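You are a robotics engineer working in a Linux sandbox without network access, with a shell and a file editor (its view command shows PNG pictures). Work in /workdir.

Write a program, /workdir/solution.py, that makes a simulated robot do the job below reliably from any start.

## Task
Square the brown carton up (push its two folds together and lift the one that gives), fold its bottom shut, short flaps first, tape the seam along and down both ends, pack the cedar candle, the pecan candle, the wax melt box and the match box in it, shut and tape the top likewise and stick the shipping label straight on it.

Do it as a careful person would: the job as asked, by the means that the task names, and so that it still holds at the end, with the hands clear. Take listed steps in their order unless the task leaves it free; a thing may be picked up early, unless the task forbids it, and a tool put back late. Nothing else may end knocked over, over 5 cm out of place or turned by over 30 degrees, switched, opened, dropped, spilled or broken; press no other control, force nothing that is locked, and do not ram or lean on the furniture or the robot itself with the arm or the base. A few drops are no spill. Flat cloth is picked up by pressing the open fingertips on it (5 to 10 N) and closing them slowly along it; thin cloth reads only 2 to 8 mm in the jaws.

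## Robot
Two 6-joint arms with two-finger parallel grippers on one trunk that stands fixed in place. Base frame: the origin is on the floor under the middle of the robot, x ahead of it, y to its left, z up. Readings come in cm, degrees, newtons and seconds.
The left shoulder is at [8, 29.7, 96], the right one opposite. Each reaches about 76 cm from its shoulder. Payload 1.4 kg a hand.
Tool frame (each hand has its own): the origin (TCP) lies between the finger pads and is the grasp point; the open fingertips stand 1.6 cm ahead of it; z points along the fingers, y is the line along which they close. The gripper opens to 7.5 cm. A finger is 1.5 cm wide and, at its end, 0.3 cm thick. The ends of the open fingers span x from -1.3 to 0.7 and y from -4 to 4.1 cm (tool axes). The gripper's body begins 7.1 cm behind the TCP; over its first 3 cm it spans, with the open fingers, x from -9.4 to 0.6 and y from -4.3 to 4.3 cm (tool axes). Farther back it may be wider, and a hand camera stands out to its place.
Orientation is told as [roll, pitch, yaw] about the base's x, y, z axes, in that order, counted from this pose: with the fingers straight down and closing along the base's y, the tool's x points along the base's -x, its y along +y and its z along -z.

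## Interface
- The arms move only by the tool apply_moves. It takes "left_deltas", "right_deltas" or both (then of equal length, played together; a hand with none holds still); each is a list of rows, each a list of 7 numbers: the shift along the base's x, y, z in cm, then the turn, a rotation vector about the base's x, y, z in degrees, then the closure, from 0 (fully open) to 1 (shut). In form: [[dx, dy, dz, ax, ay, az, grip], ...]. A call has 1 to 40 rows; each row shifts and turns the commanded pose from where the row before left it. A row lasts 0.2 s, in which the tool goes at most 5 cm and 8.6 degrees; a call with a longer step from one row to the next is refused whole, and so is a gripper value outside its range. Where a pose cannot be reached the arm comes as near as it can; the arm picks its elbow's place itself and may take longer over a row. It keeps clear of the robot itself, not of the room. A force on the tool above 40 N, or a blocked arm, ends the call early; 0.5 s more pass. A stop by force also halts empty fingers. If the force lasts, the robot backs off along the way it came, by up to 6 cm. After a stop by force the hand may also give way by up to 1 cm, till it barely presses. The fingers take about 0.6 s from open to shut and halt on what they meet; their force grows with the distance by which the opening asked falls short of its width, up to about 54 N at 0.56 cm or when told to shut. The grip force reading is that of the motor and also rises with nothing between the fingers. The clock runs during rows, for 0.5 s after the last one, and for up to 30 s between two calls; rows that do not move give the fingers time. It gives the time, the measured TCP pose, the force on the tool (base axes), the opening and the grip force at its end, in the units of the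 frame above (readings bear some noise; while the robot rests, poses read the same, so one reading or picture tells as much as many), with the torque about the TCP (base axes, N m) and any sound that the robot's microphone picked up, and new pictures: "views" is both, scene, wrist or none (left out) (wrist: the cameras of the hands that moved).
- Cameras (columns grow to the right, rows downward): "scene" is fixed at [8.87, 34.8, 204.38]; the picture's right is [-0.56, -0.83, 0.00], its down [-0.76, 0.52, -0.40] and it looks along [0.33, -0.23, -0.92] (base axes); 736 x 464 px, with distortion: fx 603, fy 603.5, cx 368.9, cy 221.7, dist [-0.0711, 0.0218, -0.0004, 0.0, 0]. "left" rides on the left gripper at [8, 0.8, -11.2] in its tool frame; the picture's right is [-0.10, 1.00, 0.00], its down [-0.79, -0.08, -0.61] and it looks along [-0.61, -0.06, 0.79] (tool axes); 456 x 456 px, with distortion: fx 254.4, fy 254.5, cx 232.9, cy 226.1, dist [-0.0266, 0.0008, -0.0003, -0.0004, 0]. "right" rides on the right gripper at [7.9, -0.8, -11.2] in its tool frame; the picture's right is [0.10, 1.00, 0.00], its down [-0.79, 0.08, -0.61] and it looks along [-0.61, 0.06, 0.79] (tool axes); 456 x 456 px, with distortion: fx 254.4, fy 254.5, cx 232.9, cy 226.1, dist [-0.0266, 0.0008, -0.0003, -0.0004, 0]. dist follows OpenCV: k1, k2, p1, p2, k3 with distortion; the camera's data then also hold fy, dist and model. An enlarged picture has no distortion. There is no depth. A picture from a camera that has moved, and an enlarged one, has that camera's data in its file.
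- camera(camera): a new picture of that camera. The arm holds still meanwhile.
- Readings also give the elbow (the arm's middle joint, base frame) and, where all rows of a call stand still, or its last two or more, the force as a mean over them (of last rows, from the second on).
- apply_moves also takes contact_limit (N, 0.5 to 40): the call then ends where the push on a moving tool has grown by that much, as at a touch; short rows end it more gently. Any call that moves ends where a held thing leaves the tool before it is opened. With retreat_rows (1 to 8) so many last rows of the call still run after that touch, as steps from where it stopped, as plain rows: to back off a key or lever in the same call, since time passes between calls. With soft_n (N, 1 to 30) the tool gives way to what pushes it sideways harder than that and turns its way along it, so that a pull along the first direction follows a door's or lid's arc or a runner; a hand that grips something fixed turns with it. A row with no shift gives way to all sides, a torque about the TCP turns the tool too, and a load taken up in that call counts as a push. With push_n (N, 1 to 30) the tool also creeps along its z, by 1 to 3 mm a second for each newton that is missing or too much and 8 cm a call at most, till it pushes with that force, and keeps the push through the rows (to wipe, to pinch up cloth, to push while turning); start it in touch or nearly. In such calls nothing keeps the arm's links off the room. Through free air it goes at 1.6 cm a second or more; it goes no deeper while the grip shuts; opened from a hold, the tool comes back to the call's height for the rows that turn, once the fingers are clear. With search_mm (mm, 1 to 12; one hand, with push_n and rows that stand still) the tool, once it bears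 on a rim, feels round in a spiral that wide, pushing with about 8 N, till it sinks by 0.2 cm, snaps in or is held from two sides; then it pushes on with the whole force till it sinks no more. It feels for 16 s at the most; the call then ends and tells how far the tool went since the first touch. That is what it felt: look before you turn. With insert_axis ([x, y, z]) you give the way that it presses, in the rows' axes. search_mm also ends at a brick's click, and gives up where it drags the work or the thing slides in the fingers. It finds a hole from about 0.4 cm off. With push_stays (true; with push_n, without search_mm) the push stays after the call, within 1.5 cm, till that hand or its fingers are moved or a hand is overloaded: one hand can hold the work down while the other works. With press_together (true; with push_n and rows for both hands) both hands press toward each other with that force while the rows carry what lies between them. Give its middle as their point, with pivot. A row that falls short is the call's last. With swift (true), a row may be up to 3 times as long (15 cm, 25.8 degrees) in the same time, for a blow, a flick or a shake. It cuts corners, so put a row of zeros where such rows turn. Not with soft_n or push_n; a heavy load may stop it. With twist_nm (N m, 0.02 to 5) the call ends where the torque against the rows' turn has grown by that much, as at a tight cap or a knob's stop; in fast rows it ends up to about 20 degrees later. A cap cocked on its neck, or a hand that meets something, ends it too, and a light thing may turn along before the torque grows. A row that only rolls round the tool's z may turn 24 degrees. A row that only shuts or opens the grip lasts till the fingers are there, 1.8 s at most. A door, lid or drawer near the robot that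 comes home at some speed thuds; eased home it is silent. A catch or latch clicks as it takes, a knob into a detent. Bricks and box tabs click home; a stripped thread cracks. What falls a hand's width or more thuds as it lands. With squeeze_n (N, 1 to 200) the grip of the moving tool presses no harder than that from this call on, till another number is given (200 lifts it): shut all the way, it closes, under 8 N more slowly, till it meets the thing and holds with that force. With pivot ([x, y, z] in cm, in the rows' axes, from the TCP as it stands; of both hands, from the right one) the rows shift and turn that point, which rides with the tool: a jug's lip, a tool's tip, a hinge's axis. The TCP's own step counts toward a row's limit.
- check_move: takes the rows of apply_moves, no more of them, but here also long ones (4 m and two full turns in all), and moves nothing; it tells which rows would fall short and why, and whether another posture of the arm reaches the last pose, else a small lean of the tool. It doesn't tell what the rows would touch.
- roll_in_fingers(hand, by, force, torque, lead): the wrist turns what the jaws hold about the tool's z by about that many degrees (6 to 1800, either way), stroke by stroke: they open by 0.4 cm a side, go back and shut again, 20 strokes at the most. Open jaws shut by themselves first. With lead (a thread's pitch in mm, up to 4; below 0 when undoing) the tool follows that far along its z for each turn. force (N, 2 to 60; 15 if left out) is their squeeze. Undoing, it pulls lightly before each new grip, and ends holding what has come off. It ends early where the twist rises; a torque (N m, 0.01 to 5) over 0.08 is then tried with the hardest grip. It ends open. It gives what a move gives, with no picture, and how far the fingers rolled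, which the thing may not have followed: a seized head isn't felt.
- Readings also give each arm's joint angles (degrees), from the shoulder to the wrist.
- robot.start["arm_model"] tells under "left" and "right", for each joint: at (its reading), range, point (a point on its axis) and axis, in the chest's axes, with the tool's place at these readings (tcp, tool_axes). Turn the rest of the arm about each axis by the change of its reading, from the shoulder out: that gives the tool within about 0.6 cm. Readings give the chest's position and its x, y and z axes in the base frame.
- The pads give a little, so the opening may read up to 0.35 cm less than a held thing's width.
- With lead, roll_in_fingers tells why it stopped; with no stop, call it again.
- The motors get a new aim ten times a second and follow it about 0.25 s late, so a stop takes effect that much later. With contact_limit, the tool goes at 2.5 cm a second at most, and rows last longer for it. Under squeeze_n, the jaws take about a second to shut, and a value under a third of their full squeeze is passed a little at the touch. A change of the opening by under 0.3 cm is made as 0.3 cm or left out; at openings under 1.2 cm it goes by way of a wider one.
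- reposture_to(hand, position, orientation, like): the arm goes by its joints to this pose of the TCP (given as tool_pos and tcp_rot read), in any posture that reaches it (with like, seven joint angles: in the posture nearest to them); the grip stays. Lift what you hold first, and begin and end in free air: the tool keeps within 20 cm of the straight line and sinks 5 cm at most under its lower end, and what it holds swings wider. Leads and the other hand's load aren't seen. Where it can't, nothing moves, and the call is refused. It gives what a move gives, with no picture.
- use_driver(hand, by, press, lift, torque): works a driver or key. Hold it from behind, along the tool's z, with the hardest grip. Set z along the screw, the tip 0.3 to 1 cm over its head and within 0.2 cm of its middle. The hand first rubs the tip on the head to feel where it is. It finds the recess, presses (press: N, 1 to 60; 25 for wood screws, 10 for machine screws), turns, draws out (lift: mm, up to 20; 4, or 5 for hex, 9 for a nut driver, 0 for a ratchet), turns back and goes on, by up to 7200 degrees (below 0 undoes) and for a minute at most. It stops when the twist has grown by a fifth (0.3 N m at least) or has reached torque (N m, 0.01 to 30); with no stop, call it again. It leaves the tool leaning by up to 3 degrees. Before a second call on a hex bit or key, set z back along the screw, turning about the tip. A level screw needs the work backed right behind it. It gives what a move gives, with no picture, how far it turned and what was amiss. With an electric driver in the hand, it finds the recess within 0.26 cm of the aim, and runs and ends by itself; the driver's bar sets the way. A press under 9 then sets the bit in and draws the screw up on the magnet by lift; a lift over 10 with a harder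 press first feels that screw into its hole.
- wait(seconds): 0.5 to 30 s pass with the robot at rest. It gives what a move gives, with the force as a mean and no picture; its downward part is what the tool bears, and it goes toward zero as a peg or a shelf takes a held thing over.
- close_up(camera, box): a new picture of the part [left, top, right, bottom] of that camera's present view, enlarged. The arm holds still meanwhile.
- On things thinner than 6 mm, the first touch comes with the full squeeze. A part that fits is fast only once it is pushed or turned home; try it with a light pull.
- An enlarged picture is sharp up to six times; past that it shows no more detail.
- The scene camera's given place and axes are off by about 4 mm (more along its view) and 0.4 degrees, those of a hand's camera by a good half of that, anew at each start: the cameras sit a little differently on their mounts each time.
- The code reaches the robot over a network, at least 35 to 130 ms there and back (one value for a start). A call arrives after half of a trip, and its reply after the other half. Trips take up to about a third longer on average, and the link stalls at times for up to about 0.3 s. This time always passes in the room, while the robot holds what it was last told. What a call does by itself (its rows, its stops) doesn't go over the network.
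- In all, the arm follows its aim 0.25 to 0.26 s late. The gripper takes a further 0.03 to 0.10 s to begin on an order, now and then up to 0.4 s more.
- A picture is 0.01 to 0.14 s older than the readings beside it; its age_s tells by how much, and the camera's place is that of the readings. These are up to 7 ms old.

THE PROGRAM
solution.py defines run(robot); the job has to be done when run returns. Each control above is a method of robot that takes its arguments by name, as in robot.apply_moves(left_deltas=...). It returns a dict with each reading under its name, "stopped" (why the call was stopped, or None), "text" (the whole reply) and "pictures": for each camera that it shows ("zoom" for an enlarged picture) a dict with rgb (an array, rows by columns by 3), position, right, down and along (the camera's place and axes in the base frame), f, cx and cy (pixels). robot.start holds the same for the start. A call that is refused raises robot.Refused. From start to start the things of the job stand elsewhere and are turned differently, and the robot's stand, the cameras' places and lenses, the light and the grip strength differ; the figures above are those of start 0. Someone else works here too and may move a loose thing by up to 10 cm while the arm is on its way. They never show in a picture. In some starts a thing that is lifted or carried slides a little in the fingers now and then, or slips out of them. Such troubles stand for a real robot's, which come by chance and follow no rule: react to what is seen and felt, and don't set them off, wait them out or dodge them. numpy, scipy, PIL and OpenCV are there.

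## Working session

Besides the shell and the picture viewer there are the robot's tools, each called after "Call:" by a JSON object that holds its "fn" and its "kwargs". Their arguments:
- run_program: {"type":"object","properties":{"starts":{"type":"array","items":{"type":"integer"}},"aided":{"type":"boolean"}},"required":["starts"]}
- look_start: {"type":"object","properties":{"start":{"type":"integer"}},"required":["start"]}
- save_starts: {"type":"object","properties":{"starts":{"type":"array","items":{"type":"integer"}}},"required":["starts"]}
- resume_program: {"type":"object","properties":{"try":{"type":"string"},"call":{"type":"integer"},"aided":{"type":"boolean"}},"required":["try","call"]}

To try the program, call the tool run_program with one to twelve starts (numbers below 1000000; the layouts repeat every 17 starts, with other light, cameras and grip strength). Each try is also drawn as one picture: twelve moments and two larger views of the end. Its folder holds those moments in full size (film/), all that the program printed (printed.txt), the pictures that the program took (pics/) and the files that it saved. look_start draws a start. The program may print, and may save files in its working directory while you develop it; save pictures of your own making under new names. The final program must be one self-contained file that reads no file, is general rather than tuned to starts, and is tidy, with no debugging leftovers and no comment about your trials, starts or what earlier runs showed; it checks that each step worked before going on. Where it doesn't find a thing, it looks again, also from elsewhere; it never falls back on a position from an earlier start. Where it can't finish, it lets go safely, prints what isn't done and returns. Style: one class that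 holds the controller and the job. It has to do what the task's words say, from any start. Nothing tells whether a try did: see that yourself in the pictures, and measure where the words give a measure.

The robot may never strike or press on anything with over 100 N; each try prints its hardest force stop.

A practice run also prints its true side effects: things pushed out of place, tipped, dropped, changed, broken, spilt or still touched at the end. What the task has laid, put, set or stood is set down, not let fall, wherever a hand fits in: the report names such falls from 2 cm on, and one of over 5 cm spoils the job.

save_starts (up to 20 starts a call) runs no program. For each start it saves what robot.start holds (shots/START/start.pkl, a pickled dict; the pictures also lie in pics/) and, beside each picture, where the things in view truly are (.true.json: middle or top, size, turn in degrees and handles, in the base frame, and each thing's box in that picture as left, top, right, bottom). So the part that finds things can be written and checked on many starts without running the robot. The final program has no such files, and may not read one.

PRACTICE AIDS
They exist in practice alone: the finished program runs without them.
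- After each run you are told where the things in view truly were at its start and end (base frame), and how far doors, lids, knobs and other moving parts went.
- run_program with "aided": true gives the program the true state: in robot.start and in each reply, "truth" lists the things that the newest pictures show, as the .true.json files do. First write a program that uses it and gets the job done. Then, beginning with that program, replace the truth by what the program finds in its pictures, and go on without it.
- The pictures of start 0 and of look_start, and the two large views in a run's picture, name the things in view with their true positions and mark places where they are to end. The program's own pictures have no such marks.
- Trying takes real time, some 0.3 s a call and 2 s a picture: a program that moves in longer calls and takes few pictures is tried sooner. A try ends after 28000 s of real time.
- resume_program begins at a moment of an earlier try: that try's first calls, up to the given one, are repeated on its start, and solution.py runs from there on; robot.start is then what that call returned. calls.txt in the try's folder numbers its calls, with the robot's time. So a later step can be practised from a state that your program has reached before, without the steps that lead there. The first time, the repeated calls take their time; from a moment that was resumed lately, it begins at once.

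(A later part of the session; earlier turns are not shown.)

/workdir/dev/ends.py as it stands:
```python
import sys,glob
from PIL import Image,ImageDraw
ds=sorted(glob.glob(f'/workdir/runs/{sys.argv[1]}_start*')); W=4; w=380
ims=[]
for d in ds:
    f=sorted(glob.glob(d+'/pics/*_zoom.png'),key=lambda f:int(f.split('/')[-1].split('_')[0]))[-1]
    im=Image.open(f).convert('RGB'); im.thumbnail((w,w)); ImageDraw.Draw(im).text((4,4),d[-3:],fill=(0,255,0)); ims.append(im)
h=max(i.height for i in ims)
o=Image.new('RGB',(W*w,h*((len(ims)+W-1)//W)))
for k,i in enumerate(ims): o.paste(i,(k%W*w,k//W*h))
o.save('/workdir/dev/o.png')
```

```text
truly, parts that move: brown carton back bottom flap turns from 90 (shut) to 0 (open) degrees: 0 at the start, -1.3 to 90.4 on the way, 90 at the end; brown carton front bottom flap turns from 90 (shut) to 0 (open) degrees: 0 at the start, 0 to 90.4 on the way, 90 at the end; brown carton back wall turns from 90 (shut) to 0 (open) degrees: 178 at the start, 45 to 178 on the way, 90.3 at the end; brown carton left bottom flap turns from 90 (shut) to 0 (open) degrees: 0 at the start, 0 to 172 on the way, 89.7 at the end; brown carton left wall turns from 90 (shut) to 0 (open) degrees: 2 at the start, 2 to 135 on the way, 89.7 at the end; brown carton back top flap turns from 90 (shut) to 0 (open) degrees: 0 at the start, -0.9 to 90.5 on the way, 90.3 at the end; brown carton left top flap turns from 90 (shut) to 0 (open) degrees: 0 at the start, -0.6 to 159.9 on the way, 90 at the end; brown carton front top flap turns from 90 (shut) to 0 (open) degrees: 0 at the start, -1.9 to 90.5 on the way, 90.3 at the end
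The carton is packed, taped and labelled.

start 264: the program ran to its end; ended at 1582 s after 761 calls; force stops 0; side effects: none; picture: runs/115_start264/film.png
truly, at the start (base frame, cm): brown carton middle [36.5, 6.6, 76.2], turned -102.0 degrees; cedar candle middle [45.5, 34.4, 78.3], turned -91.0 degrees; brown carton inside top [32.1, 7.5, 83.6], turned -102.0 degrees; pecan candle middle [37.5, 25.6, 78.3], turned -91.0 degrees; wax melt box middle [45.5, 25.4, 77.8], turned -91.0 degrees; match box middle [37.5, 34.7, 77.5], turned -91.0 degrees; shipping label middle [39.3, -30.5, 83.5], turned -116.0 degrees; brown carton back bottom flap middle [25.0, -5.8, 77.1], turned to 0.0 degrees (shut 90.0, open 0.0); brown carton back wall middle [33.6, -7.6, 77.1], turned to 178.0 degrees (shut 90.0, open 0.0); brown carton front bottom flap middle [27.9, 8.4, 76.2], turned to 0.0 degrees (shut 90.0, open 0.0); brown carton back top flap middle [42.2, -9.3, 77.1], turned to 0.0 degrees (shut 90.0, open 0.0); brown carton left bottom flap middle [29.0, 11.5, 76.8], turned to 0.0 degrees (shut 90.0, open 0.0); brown carton left wall middle [37.2, 9.8, 76.8], turned to 2.0 degrees (shut 90.0, open 0.0); order tray middle [41.4, 30.0, 76.6], turned -91.0 degrees; brown carton front top flap middle [45.1, 4.9, 76.2], turned to 0.0 degrees (shut 90.0, open 0.0); brown carton left top flap middle [45.4, 8.1, 76.8], turned to 0.0 degrees (shut 90.0, open 0.0)
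truly, at the end (base frame, cm): brown carton middle [43.9, -6.3, 81.2], turned -129.0 degrees; shipping label middle [36.0, 0.0, 86.5], turned -38.0 degrees; label feeder middle [41.7, -31.6, 79.7], turned -116.0 degrees; red tape gun middle [39.4, 47.7, 78.9], turned 0.0 degrees; order tray middle [41.4, 30.0, 76.6], turned -91.0 degrees; brown carton right wall middle [31.5, -9.9, 81.2], turned to 91.1 degrees (shut 90.0, open 0.0); brown carton right top flap middle [33.8, -7.1, 85.9], turned to 89.9 degrees (shut 90.0, open 0.0); brown carton front top flap middle [41.0, -4.0, 86.3], turned to 90.2 degrees (shut 90.0, open 0.0); brown carton right bottom flap middle [33.8, -7.1, 76.5], turned to 89.7 degrees (shut 90.0, open 0.0); teal t-shirt middle [34.1, 68.9, 79.0], its own corners (two of the hem, then the upper outer ends) [[30.9, 67.8, 76.9], [33.5, 67.1, 76.1], [39.9, 60.3, 76.1], [31.4, 78.9, 76.2]], the middle of its top edge [38.5, 70.6, 76.2], 21% lying open; brown carton left top flap middle [42.4, 3.9, 85.9], turned to 89.9 degrees (shut 90.0, open 0.0); brown carton back wall middle [32.4, 3.2, 81.2], turned to 88.9 degrees (shut 90.0, open 0.0); brown carton back top flap middle [35.3, 0.9, 86.3], turned to 90.1 degrees (shut 90.0, open 0.0); brown carton left wall middle [44.8, 6.8, 81.2], turned to 91.1 degrees (shut 90.0, open 0.0); blunt pencil middle [47.5, -65.1, 76.4], turned -91.0 degrees; blunt pencil middle [49.7, -65.1, 76.4], turned -90.0 degrees
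truly, parts that move: brown carton back bottom flap turns from 90 (shut) to 0 (open) degrees: 0 at the start, -0.6 to 90.4 on the way, 90 at the end; brown carton back wall turns from 90 (shut) to 0 (open) degrees: 178 at the start, 45 to 178 on the way, 88.9 at the end; brown carton front bottom flap turns from 90 (shut) to 0 (open) degrees: 0 at the start, 0 to 90.4 on the way, 90 at the end; brown carton back top flap turns from 90 (shut) to 0 (open) degrees: 0 at the start, -0.2 to 90.3 on the way, 90.1 at the end; brown carton left bottom flap turns from 90 (shut) to 0 (open) degrees: 0 at the start, -0.4 to 172 on the way, 89.7 at the end; brown carton left wall turns from 90 (shut) to 0 (open) degrees: 2 at the start, 2 to 135 on the way, 91.1 at the end; brown carton front top flap turns from 90 (shut) to 0 (open) degrees: 0 at the start, -2.3 to 90.3 on the way, 90.2 at the end; brown carton left top flap turns from 90 (shut) to 0 (open) degrees: 0 at the start, 0 to 150.7 on the way, 89.9 at the end
The carton is packed, taped and labelled.

start 265: the program ran to its end; ended at 1654 s after 813 calls; force stops 0; side effects: none; picture: runs/115_start265/film.png
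truly, at the start (base frame, cm): brown carton middle [48.9, 3.5, 76.2], turned -86.0 degrees; cedar candle middle [59.3, 21.6, 78.3], turned 171.0 degrees; brown carton inside top [44.4, 3.2, 83.6], turned -86.0 degrees; pecan candle middle [51.6, 30.6, 78.3], turned 171.0 degrees; wax melt box middle [50.4, 22.7, 77.8], turned 171.0 degrees; match box middle [60.7, 29.4, 77.5], turned 171.0 degrees; shipping label middle [50.9, -29.9, 83.5], turned -87.0 degrees; brown carton back bottom flap middle [41.1, -11.5, 77.1], turned to 0.0 degrees (shut 90.0, open 0.0); brown carton left bottom flap middle [40.3, 6.2, 76.8], turned to 0.0 degrees (shut 90.0, open 0.0); brown carton front bottom flap middle [40.1, 2.9, 76.2], turned to 0.0 degrees (shut 90.0, open 0.0); brown carton left wall middle [48.6, 6.8, 76.8], turned to 2.0 degrees (shut 90.0, open 0.0); order tray middle [55.5, 26.2, 76.6], turned 171.0 degrees; brown carton back wall middle [49.9, -10.9, 77.1], turned to 178.0 degrees (shut 90.0, open 0.0); brown carton left top flap middle [57.0, 7.4, 76.8], turned to 0.0 degrees (shut 90.0, open 0.0); red tape gun middle [54.9, 45.6, 78.9], turned 7.0 degrees; brown carton front top flap middle [57.6, 4.2, 76.2], turned to 0.0 degrees (shut 90.0, open 0.0)
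truly, at the end (base frame, cm): brown carton middle [48.8, -7.2, 81.2], turned -145.0 degrees; shipping label middle [42.9, 1.3, 86.5], turned -55.0 degrees; label feeder middle [53.6, -29.8, 79.7], turned -87.0 degrees; brown carton right wall middle [35.8, -7.2, 81.2], turned to 89.9 degrees (shut 90.0, open 0.0); brown carton right top flap middle [38.8, -5.1, 85.9], turned to 90.5 degrees (shut 90.0, open 0.0); red tape gun middle [54.6, 45.4, 78.9], turned 7.0 degrees; order tray middle [55.4, 26.0, 76.6], turned 171.0 degrees; brown carton back wall middle [40.3, 5.0, 81.2], turned to 90.1 degrees (shut 90.0, open 0.0); brown carton back top flap middle [42.4, 1.9, 86.3], turned to 90.4 degrees (shut 90.0, open 0.0); brown carton front top flap middle [46.7, -4.2, 86.3], turned to 90.3 degrees (shut 90.0, open 0.0); brown carton left top flap middle [50.3, 2.9, 85.9], turned to 90.4 degrees (shut 90.0, open 0.0); teal t-shirt middle [49.1, 68.9, 79.1], its own corners (two of the hem, then the upper outer ends) [[45.9, 67.8, 76.9], [48.5, 67.1, 76.1], [54.9, 60.3, 76.1], [46.4, 78.9, 76.2]], the middle of its top edge [53.5, 70.6, 76.2], 21% lying open
truly, parts that move: brown carton back bottom flap turns from 90 (shut) to 0 (open) degrees: 0 at the start, 0 to 90.9 on the way, 90 at the end; brown carton left bottom flap turns from 90 (shut) to 0 (open) degrees: 0 at the start, -0.5 to 172 on the way, 89.7 at the end; brown carton front bottom flap turns from 90 (shut) to 0 (open) degrees: 0 at the start, 0 to 90.9 on the way, 90 at the end; brown carton left wall turns from 90 (shut) to 0 (open) degrees: 2 at the start, 2 to 135 on the way, 89.9 at the end; brown carton back wall turns from 90 (shut) to 0 (open) degrees: 178 at the start, 45 to 178 on the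 way, 90.1 at the end; brown carton left top flap turns from 90 (shut) to 0 (open) degrees: 0 at the start, -4.8 to 161.4 on the way, 90.4 at the end; brown carton front top flap turns from 90 (shut) to 0 (open) degrees: 0 at the start, -3.3 to 90.6 on the way, 90.3 at the end; brown carton back top flap turns from 90 (shut) to 0 (open) degrees: 0 at the start, -0.8 to 90.6 on the way, 90.4 at the end
The carton is packed, taped and labelled.

start 271: the program ran to its end; ended at 1576 s after 772 calls; force stops 0; side effects: none; picture: runs/115_start271/film.png
truly, at the start (base frame, cm): brown carton middle [46.5, 17.2, 76.2], turned -90.0 degrees; cedar candle middle [57.5, 44.5, 78.3], turned -90.0 degrees; brown carton inside top [42.0, 17.2, 83.6], turned -90.0 degrees; pecan candle middle [49.7, 35.5, 78.3], turned -90.0 degrees; wax melt box middle [57.7, 35.5, 77.8], turned -90.0 degrees; match box middle [49.5, 44.6, 77.5], turned -90.0 degrees; shipping label middle [50.9, -19.5, 83.5], turned -90.0 degrees; brown carton back bottom flap middle [37.7, 2.7, 77.1], turned to 0.0 degrees (shut 90.0, open 0.0); brown carton back wall middle [46.5, 2.7, 77.1], turned to 178.0 degrees (shut 90.0, open 0.0); brown carton left bottom flap middle [38.1, 20.5, 76.8], turned to 0.0 degrees (shut 90.0, open 0.0); brown carton front bottom flap middle [37.7, 17.2, 76.2], turned to 0.0 degrees (shut 90.0, open 0.0); order tray middle [53.5, 40.0, 76.6], turned -90.0 degrees; brown carton left wall middle [46.5, 20.5, 76.8], turned to 2.0 degrees (shut 90.0, open 0.0); red tape gun middle [50.0, 58.5, 78.9], turned 0.0 degrees; brown carton back top flap middle [55.3, 2.7, 77.1], turned to 0.0 degrees (shut 90.0, open 0.0); label feeder middle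 [53.5, -19.5, 79.7], turned -90.0 degrees
truly, at the end (base frame, cm): brown carton middle [48.6, -6.9, 81.2], turned -143.0 degrees; shipping label middle [42.2, 1.1, 86.5], turned -52.0 degrees; brown carton right wall middle [35.5, -7.5, 81.2], turned to 88.6 degrees (shut 90.0, open 0.0); order tray middle [53.5, 40.0, 76.6], turned -90.0 degrees; brown carton right top flap middle [38.4, -5.3, 85.9], turned to 89.9 degrees (shut 90.0, open 0.0); label feeder middle [53.5, -19.5, 79.7], turned -90.0 degrees; red tape gun middle [49.5, 58.1, 78.9], turned 0.0 degrees; brown carton back wall middle [39.4, 4.7, 81.2], turned to 91.4 degrees (shut 90.0, open 0.0); brown carton back top flap middle [41.6, 1.8, 86.3], turned to 90.2 degrees (shut 90.0, open 0.0); brown carton front top flap middle [46.4, -4.0, 86.3], turned to 90.2 degrees (shut 90.0, open 0.0); blunt pencil middle [57.5, -55.1, 76.4], turned -91.0 degrees; brown carton left top flap middle [49.7, 3.1, 85.9], turned to 89.9 degrees (shut 90.0, open 0.0); blunt pencil middle [59.7, -55.1, 76.4], turned -90.0 degrees
truly, parts that move: brown carton back bottom flap turns from 90 (shut) to 0 (open) degrees: 0 at the start, -0.5 to 90.4 on the way, 90 at the end; brown carton back wall turns from 90 (shut) to 0 (open) degrees: 178 at the start, 45 to 178 on the way, 91.4 at the end; brown carton left bottom flap turns from 90 (shut) to 0 (open) degrees: 0 at the start, -0.5 to 172 on the way, 89.7 at the end; brown carton front bottom flap turns from 90 (shut) to 0 (open) degrees: 0 at the start, 0 to 90.4 on the way, 90 at the end; brown carton left wall turns from 90 (shut) to 0 (open) degrees: 2 at the start, 2 to 135 on the way, 88.6 at the end; brown carton back top flap turns from 90 (shut)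 to 0 (open) degrees: 0 at the start, -1.1 to 90.4 on the way, 90.2 at the end; brown carton front top flap turns from 90 (shut) to 0 (open) degrees: 0 at the start, -1.6 to 90.4 on the way, 90.2 at the end; brown carton left top flap turns from 90 (shut) to 0 (open) degrees: 0 at the start, -1.6 to 161.7 on the way, 89.9 at the end
Could not pack the pecan candle: the pecan candle slipped out of the fingers.
The carton is packed, taped and labelled.
```

```bash
cd /workdir && cmp solution.py bak/solution_115.py && echo same && python3 dev/ends.py 115; tail -30 runs/115_start261/calls.txt | cut -c1-260; tail -20 runs/115_start261/printed.txt
```

```text
same
590 1166.8 s reposture_to
591 1167.8 s apply_moves
592 1168.9 s reposture_to
593 1170.2 s apply_moves
594 1171.4 s reposture_to
595 1172.3 s apply_moves
596 1178.1 s apply_moves
597 1179.0 s reposture_to
598 1180.2 s apply_moves
599 1181.4 s reposture_to
600 1183.5 s apply_moves
601 1183.6 s close_up
602 1185.3 s apply_moves
603 1190.0 s apply_moves
604 1190.7 s apply_moves
605 1191.7 s apply_moves
606 1193.1 s apply_moves
607 1194.5 s apply_moves
608 1195.6 s apply_moves
609 1196.6 s apply_moves
610 1197.5 s apply_moves
611 1198.5 s apply_moves
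612 1199.4 s apply_moves
613 1200.2 s apply_moves
614 1201.1 s apply_moves
615 1202.0 s apply_moves
616 1202.9 s apply_moves
617 1204.0 s apply_moves
618 1205.2 s apply_moves
619 1206.2 s apply_moves
Could not fold the top shut: the left hand is held up on its way.
Could not clear the hands: the left hand is held up on its way.
Could not fold the top shut: the left hand is held up on its way.
Could not clear the hands: the left hand is held up on its way.
Could not fold the top shut: the left hand is held up on its way.
Could not clear the hands: the left hand is held up on its way.
Could not fold the top shut: the left hand is held up on its way.
Could not clear the hands: the left hand is held up on its way.
Could not fold the top shut: the left hand is held up on its way.
Could not clear the hands: the left hand is held up on its way.
Could not fold the top shut: the left hand is held up on its way.
Could not clear the hands: the left hand is held up on its way.
Could not put the tape gun back: the left hand is held up on its way.
Not done: fold the top shut, tape the top, put the tape gun back, lay the label on, press the label on
```

```bash
cd /workdir && cat src/p1_ctl.py
```

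```text
class Packer:
    """The controller of the two arms, and the job."""

    def __init__(self, robot):
        self.robot = robot
        self.reply = robot.start
        self.errors = {hand: 0 * ARM_ERRORS for hand in SIDE}
        self.scene, self.scene_fix = robot.start['pictures']['scene'], np.eye(4)
        self.aim = {hand: self.read(hand) for hand in SIDE}
        self.sent, self.unsure = dict(self.aim), set()
        self.lenses = {hand: moved_picture(robot.start['pictures'][hand], inverse(self.read(hand))) for hand in SIDE}
        self.weight = {hand: NO_WEIGHT for hand in SIDE}
        self.closure = {hand: 0. for hand in SIDE}
        self.load = {hand: NO_LOAD for hand in SIDE}
        self.world = {'robot': (pose((5.5, 0, 75.3)), vec(13.5, 42.5, 15)),
                      'mast': (pose((-4, 0, 150)), vec(7, 7, 62)),
                      **{hand + ' shoulder': (pose(arm_base(hand) + X), vec(5, 5, 4.5)) for hand in SIDE},
                      'table': (pose((70, 0, TABLE - 20)), vec(50, 120, 20))}
        self.carton, self.folds, self.angle, self.card = None, {}, FLAT, CARD_TINT
        self.items, self.packed, self.strips = {}, {}, set()
        self.packing = self.gun = self.gun_home = self.label = self.label_hold = None
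        self.held = self.grip = self.lost_at = None
        self.setbacks, self.random = 0, np.random.default_rng(0)

    # ---- readings

    def call(self, name, **arguments):
        reply = getattr(self.robot, name)(**arguments)
        if 'left_tool_pos' in reply:
            self.reply = reply
        return reply

    def read(self, hand):
        turn = Rotation.from_euler('xyz', self.reply[hand + '_tcp_rot'], degrees=True).as_matrix()
        return pose(self.reply[hand + '_tool_pos'], turn @ DOWN)

    def measured(self, hand):
        return true_pose(hand, self.read(hand), self.errors[hand])

    def joints(self, hand, M, give=0.):
        errors = self.errors[hand]
        return solve_joints(hand, M)[0], solve_joints(hand, inverse(base_error(hand, errors)) @ M, errors[:6], give)[1]

    def lag(self, hand, point=FINGERTIP):
        """How far this point of the tool has come to rest short of its aim."""
        return apply(self.aim[hand], point) - apply(self.measured(hand), point)

    def tip(self, hand):
        return apply(self.measured(hand), FINGERTIP)

    def gap(self, hand):
        return self.reply[hand + '_finger_gap']

    def force(self, hand):
        return np.array(self.reply[hand + '_wrist_force'], float)

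    def place_carton(self, K, folds=None, angle=None):
        """Notes the carton's pose, and such of its flaps' angles and its walls' angle as have changed."""
        self.carton, self.folds, self.angle = K, {**self.folds, **(folds or {})}, angle or self.angle
        self.world.update(carton_plates(K, self.folds, self.angle))

    def place_item(self, name, M):
        """Notes where the thing stands: on the tray, or on the table beside it."""
        half = ITEMS[name][2] / 2
        beside = 'tray' in self.world and box_gap(np.array([[*M[:2, 3], TRAY, 0]]), self.world['tray']) > 2
        M = pose((*M[:2, 3], (TABLE if beside else TRAY) + half[2]), M[:3, :3])
        self.items[name], self.world['item ' + name] = M, (M, half[1:] if 'candle' in name else half)

    # ---- moving

    def bearing(self, hand, M):
        """The command that brings the hand to M, given the arm's errors and the weight of what it holds."""
        weight, centre = self.weight[hand]
        return read_pose(hand, loaded(hand, M, weight * Z, apply(M, centre)) if weight else M, self.errors[hand])

    def follow(self, paths, gaps=None, step=2.5, turn=6., hold=1, **options):
        """Takes the hands through their waypoints in step with each other. False if the robot stopped short."""
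        for hand, gap in (gaps or {}).items():
            self.closure[hand] = float(np.clip(1 - gap / 7.5, 0, 1))
        paths = {hand: [self.aim[hand], *paths.get(hand, [self.aim[hand]])] for hand in {**paths, **(gaps or {})}}
        rows = in_step(paths, step, turn)
        self.aim.update({hand: poses[-1] for hand, poses in rows.items()})
        rows = {hand: [self.sent[hand]] + [self.bearing(hand, M) for M in poses[1:]] for hand, poses in rows.items()}
        rows = in_step(rows, min(1.5 * step, 4.9), min(1.5 * turn, 8.5))
        rows = {hand: poses + poses[-1:] * hold for hand, poses in rows.items()}
        for first in range(0, max(map(len, rows.values())) - 1, 40):
            part = {hand: poses[first:first + 41] for hand, poses in rows.items()}
            deltas = {hand + '_deltas': [np.r_[B[:3, 3] - A[:3, 3], rotvec(B[:3, :3] @ A[:3, :3].T),
                                               self.closure[hand]].tolist() for A, B in zip(poses, poses[1:])]
                      for hand, poses in part.items()}
            reply = self.call('apply_moves', **deltas, **options)
            short = {key.split()[0]: int(re.search(r'\d+', text).group()) for key, text in reply.items() if 'out of reach' in key}
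            for hand in SIDE if reply['stopped'] else part:
                self.sent[hand] = self.read(hand) if reply['stopped'] else part[hand][min(short.values(), default=-1) - (hand in short)]
                if reply['stopped'] or short:
                    self.aim[hand] = self.measured(hand)
                    self.unsure.add(hand)
            self.check_hold()
            if reply['stopped'] or short:
                return False
        return True

    def settle(self, hand):
        """After a call that ended early the commanded pose is known only roughly: sets it anew, in free air."""
        if hand in self.unsure:
            M = self.sent[hand]
            turn = Rotation.from_matrix(M[:3, :3] @ DOWN).as_euler('xyz', degrees=True)
            with contextlib.suppress(self.robot.Refused):
                if not self.call('reposture_to', hand=hand, position=M[:3, 3].tolist(), orientation=turn.tolist())['stopped']:
                    self.unsure.remove(hand)
        return True

    def check_hold(self):
        name = self.held
        if name and self.gap('left') < (ITEMS[name][2][1] if name in ITEMS else HANDLE_WIDTH) - 1.2 and not self.dry:
            self.let_go()
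            self.lost_at = np.r_[self.tip('left')[:2], TRAY]
            raise RuntimeError(f'the {name} slipped out of the fingers')

    def let_go(self):
        self.held, self.load['left'], self.weight['left'] = None, NO_LOAD, NO_WEIGHT

    def move(self, hand, *poses, gap=None, **options):
        return self.follow({hand: poses or [self.aim[hand]]}, None if gap is None else {hand: gap}, **options)

    def reach(self, hand, M, step=1.):
        """Takes the hand to M, leading it by what it trails."""
        self.move(hand, shifted(M, self.lag(hand).clip(-.8, .8)), step=step)
        for _ in range(2):
            off = apply(M, FINGERTIP) - self.tip(hand)
            if np.linalg.norm(off) > .2:
                self.move(hand, shifted(self.aim[hand], off.clip(-.7, .7)), step=step)

    def balls(self, hand, q, gap=None):
        gap = self.gap(hand) if gap is None else gap
        return arm_balls(hand, q, np.vstack([hand_balls(hand, gap), self.load[hand]]))

    def clearances(self, hand, q, gap=None, skip=()):
        """For each of these joint angles: how near the arm comes to each known thing, and to the other arm."""
        balls = self.balls(hand, q, gap)
        near = [box_gap(balls, box) for name, box in self.world.items() if not name.startswith(tuple(skip))]
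        if 'arm' not in skip:
            other = OTHER[hand]
            near.append(arm_gap(balls, self.balls(other, solve_joints(other, self.aim[other])[0])))
        return np.stack(near, -1)

    def clear_of(self, points, skip=('table', 'carton')):
        """How near these points, or balls, come to the other things."""
        balls = np.c_[points, 0 * points[:, 0]][:, :4]
        return min(box_gap(balls, box) for name, box in self.world.items() if not name.startswith(skip))

    def room(self, hand, poses, gap=None, skip=('arm',)):
        """The least room along a path in cm, where four degrees from a joint's limit count as one."""
        q, margin = self.joints(hand, densified(poses))
        leap = np.abs(np.diff(q, axis=0)).max(initial=0)
        return min(margin.min() / 4, margin.min() - 3, (60 - leap) / 4, self.clearances(hand, q, gap, skip).min())

    def rooms(self, hand, paths, gap, skip=(), touched=None, give=0):
        """For many paths of equal length: the least room along each, and the arm's balls at each of their poses.

        Touched lists a box for each pose, which only the fingers may meet. Give: degrees that the wrist needs to press.
        """
        q, margin = self.joints(hand, np.asarray(paths), give)
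        balls = self.balls(hand, q, gap)
        room = np.minimum(margin.min(1), 70 - np.abs(np.diff(q, axis=1)).max((1, 2), initial=0)) / 4
        room = np.minimum(room, self.joints(hand, np.asarray(paths))[1].min(1) - 3)
        live = room > -2
        for name, box in self.world.items():
            if not name.startswith(tuple(skip)):
                room[live] = np.minimum(room[live], box_gap(balls[live], box).min(1, initial=9))
        for k, box in enumerate(touched or ()):
            room[live] = np.minimum(room[live], .8 + box_gap(balls[live, k, TIP_BALLS:], box))
        return room, balls

    def way_out(self, hand, M, gap, skip=()):
        """The pose in free air to which a short straight way leads from M, away from all that is near."""
        ways = np.array([*(unit(vec(*v)) for v in itertools.product((-1, 0, 1), (-1, 0, 1), (0, 1)) if any(v)), -M[:3, 2]])
        lengths = np.array([0, .7, 1.5, 2.5, 4, 6, 8.5])
        poses = np.array([[shifted(M, way * length) for length in lengths] for way in ways])
        q, margin = self.joints(hand, poses)
        near = np.minimum(self.clearances(hand, q, gap, skip), FREE_AIR)
        loss = (np.minimum(near[:, :1], 1.5) - near).clip(0).max(-1) + (min(3, margin[0, 0]) - margin).clip(0)
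        score = near.min(-1) - 3 * np.maximum.accumulate(loss, axis=1) - .06 * lengths
        return poses[np.unravel_index(score.argmax(), score.shape)]

    def plan(self, hand, first, last, gap, skip, detour):
        """Tool poses that lead from the first to the last clear of everything, by way of random waypoints if need be."""
        ends = solve_joints(hand, np.array([first, last]))[0]
        tight, weight = self.clearances(hand, ends, gap, skip), vec(3, 3, 2, 1.3, 1.3, .8)
        leg = lambda a, b: np.linspace(a, b, 2 + int(np.linalg.norm((b - a) * weight) / 6))[1:]

        def free(q):
            gone = np.linalg.norm((q[:, None] - ends) * weight, axis=-1)
            return (self.clearances(hand, q, gap, skip) >= np.minimum(wanted, (tight - .3 + .02 * gone[..., None]).min(1))).all(-1)

        for wanted, count in ((3, 60), (2.5, 150), (1.5, 300), (1, 500)):
            vias = ends[0] + (ends[1] - ends[0]) * self.random.uniform(-.2, 1.2, (count, 1)).clip(0, 1)
            vias += self.random.normal(size=(count, 6)) * self.random.uniform(10, 60, (count, 1)) / weight
            vias = vias.clip(JOINT_LOW + 8, JOINT_HIGH - 8)
            nodes, sound = np.vstack([ends, vias[free(vias)]]), set()
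            cost = np.linalg.norm((nodes[:, None] - nodes) * weight, axis=-1) ** (1 if wanted == 3 else 2)
            cost[0, 1] *= not detour
            for _ in range(count):
                before, route = dijkstra(cost, indices=0, return_predecessors=True)[1], [1]
                if before[1] < 0:
                    break
                while route[0]:
                    route.insert(0, before[route[0]])
                legs = {(a, b): leg(nodes[a], nodes[b]) for a, b in zip(route, route[1:])}
                for (a, b), q in legs.items():
                    if (a, b) in sound or (free(q[::5]).all() and free(q).all()):
                        sound.add((a, b))
                    else:
                        cost[a, b] = cost[b, a] = 0
                if sound >= set(legs):
                    return list(arm_frames(hand, np.vstack(list(legs.values())))[0])
        raise RuntimeError(f'no free way for the {hand} hand')

    def travel(self, hand, goal, gap=None, skip=()):
        """Takes the hand out into free air, through it, and in to the goal."""
        if self.joints(hand, goal)[1] < 0:
            raise RuntimeError(f'the {hand} hand cannot reach its next place')
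        widest = max(self.gap(hand), gap or 0)
        for detour in range(3):
            first, last = self.way_out(hand, self.aim[hand], self.gap(hand), skip), self.way_out(hand, goal, widest, skip)
            way, kept = self.plan(hand, first, last, widest, skip, detour), [first]
            for here, after in zip(way, way[1:]):
                if steps_between(kept[-1], after, 4, 8) > 1:
                    kept.append(here)
            if ((np.allclose(first, self.aim[hand]) or self.move(hand, first, step=1.5, hold=0)) and self.settle(hand)
                    and self.move(hand, *kept[1:], last, gap=gap, step=4, turn=8)
                    and (np.allclose(last, goal) or self.move(hand, goal, step=1.5))):
                return
        raise RuntimeError(f'the {hand} hand is held up on its way')

    def park(self, hand, target=None):
        """Takes the hand out of the other one's way, to where the arm hides little of the target from the scene camera."""
        target = vec(45, 0, TABLE + 5) if target is None else target
        places = [(swing, out, z) for swing in (20, 40, 60, 80, 100) for out, z in ((22, 101), (30, 104))]
        poses = np.array([pose(arm_base(hand) * (1, 1, 0) + rot(Z, SIDE[hand] * swing) @ (out, 0, z), leaning(SIDE[hand] * swing, 20))
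                          for swing, out, z in places])
        points = grid(pose(target), np.linspace(-15, 15, 7), np.linspace(-20, 20, 9))
        hides = [hidden(self.scene['position'], points, balls + (0, 0, 0, 1)).mean()
                 for balls in self.balls(hand, solve_joints(hand, poses)[0])]
        goal = poses[np.argmin(np.array(hides) + np.linspace(0, .06, len(poses)))]
        if np.linalg.norm(self.aim[hand][:3, 3] - goal[:3, 3]) > 2:
            self.travel(hand, goal)
```

View /workdir/dev/o.png

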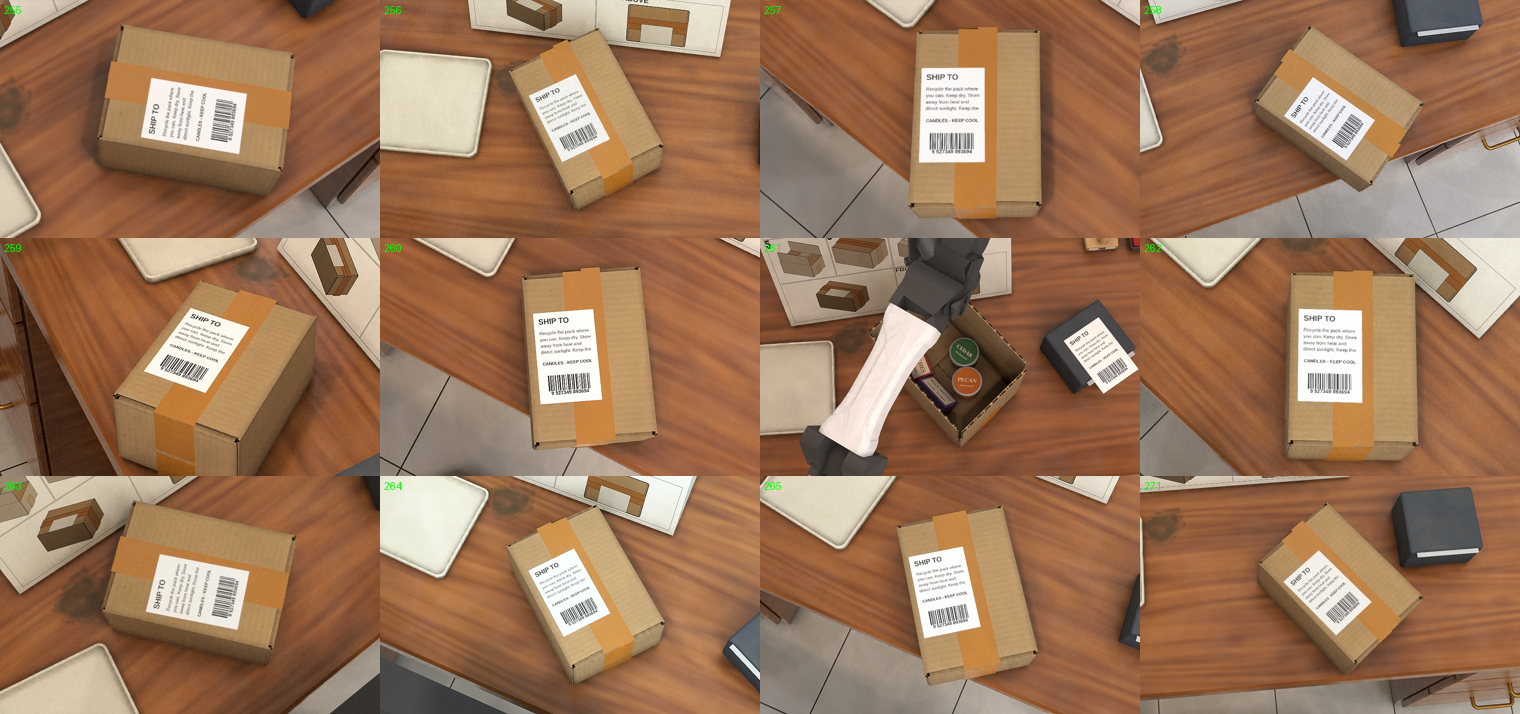

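```bash
cd /workdir && ls runs/115_start261 runs/115_start261/film; ls runs/115_start261/pics | tail -12; sed -n 470,560p runs/115_start261/calls.txt | awk '{printf "%s %s %s | ", $1,$2,$4}'; echo; head -30 runs/115_start261/printed.txt; ls runs | tail -15
```

```text
runs/115_start261:
calls.txt
film
film.png
pics
printed.txt
solution.py

runs/115_start261/film:
00_0s.png
01_43s.png
02_92s.png
03_129s.png
04_187s.png
05_268s.png
06_429s.png
07_590s.png
08_731s.png
09_855s.png
10_1062s.png
11_1206s.png
562_zoom.json
562_zoom.png
563_left.json
563_left.png
564_left.json
564_left.png
568_zoom.json
568_zoom.png
579_zoom.json
579_zoom.png
657_zoom.json
657_zoom.png
470 939.5 camera | 471 941.6 apply_moves | 472 941.7 close_up | 473 941.8 camera | 474 944.7 apply_moves | 475 947.3 apply_moves | 476 949.3 apply_moves | 477 951.3 apply_moves | 478 952.4 apply_moves | 479 954.4 apply_moves | 480 955.8 apply_moves | 481 956.9 apply_moves | 482 958.3 apply_moves | 483 959.9 apply_moves | 484 966.1 apply_moves | 485 966.2 close_up | 486 966.3 camera | 487 967.3 camera | 488 975.9 apply_moves | 489 976.0 camera | 490 977.8 apply_moves | 491 979.4 apply_moves | 492 982.8 apply_moves | 493 985.0 apply_moves | 494 992.3 apply_moves | 495 992.3 camera | 496 993.9 apply_moves | 497 994.0 close_up | 498 994.0 camera | 499 997.1 apply_moves | 500 999.7 apply_moves | 501 1001.7 apply_moves | 502 1003.6 apply_moves | 503 1005.0 apply_moves | 504 1006.2 apply_moves | 505 1007.3 apply_moves | 506 1008.7 apply_moves | 507 1010.1 apply_moves | 508 1016.5 apply_moves | 509 1016.5 close_up | 510 1016.6 camera | 511 1017.6 camera | 512 1024.5 apply_moves | 513 1025.7 apply_moves | 514 1028.6 apply_moves | 515 1028.7 close_up | 516 1030.7 apply_moves | 517 1031.8 apply_moves | 518 1034.2 apply_moves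 | 519 1035.6 apply_moves | 520 1037.0 apply_moves | 521 1038.3 apply_moves | 522 1039.5 apply_moves | 523 1040.7 apply_moves | 524 1042.8 apply_moves | 525 1044.6 apply_moves | 526 1044.7 close_up | 527 1052.3 apply_moves | 528 1053.3 apply_moves | 529 1061.6 apply_moves | 530 1062.5 reposture_to | 531 1064.8 apply_moves | 532 1065.8 reposture_to | 533 1066.6 apply_moves | 534 1067.5 apply_moves | 535 1068.6 reposture_to | 536 1069.4 apply_moves | 537 1070.8 reposture_to | 538 1076.8 apply_moves | 539 1077.9 reposture_to | 540 1078.7 apply_moves | 541 1084.8 reposture_to | 542 1086.2 apply_moves | 543 1087.5 reposture_to | 544 1093.4 apply_moves | 545 1094.5 reposture_to | 546 1095.3 apply_moves | 547 1096.5 apply_moves | 548 1097.3 apply_moves | 549 1098.4 reposture_to | 550 1099.2 apply_moves | 551 1100.3 reposture_to | 552 1101.7 apply_moves | 553 1103.4 apply_moves | 554 1104.2 reposture_to | 555 1108.3 apply_moves | 556 1114.5 reposture_to | 557 1115.4 apply_moves | 558 1116.9 reposture_to | 559 1118.5 apply_moves | 560 1119.7 reposture_to | 
Could not fold the top shut: the left hand is held up on its way.
Could not clear the hands: the left hand is held up on its way.
Could not fold the top shut: the left hand is held up on its way.
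Could not clear the hands: the left hand is held up on its way.
Could not fold the top shut: the left hand is held up on its way.
Could not clear the hands: the left hand is held up on its way.
Could not fold the top shut: the left hand is held up on its way.
Could not clear the hands: the left hand is held up on its way.
Could not fold the top shut: the left hand is held up on its way.
Could not clear the hands: the left hand is held up on its way.
Could not fold the top shut: the left hand is held up on its way.
Could not clear the hands: the left hand is held up on its way.
Could not put the tape gun back: the left hand is held up on its way.
Not done: fold the top shut, tape the top, put the tape gun back, lay the label on, press the label on
112_start254
113_start204
114_start204
115_start255
115_start256
115_start257
115_start258
115_start259
115_start260
115_start261
115_start262
115_start263
115_start264
115_start265
115_start271
```

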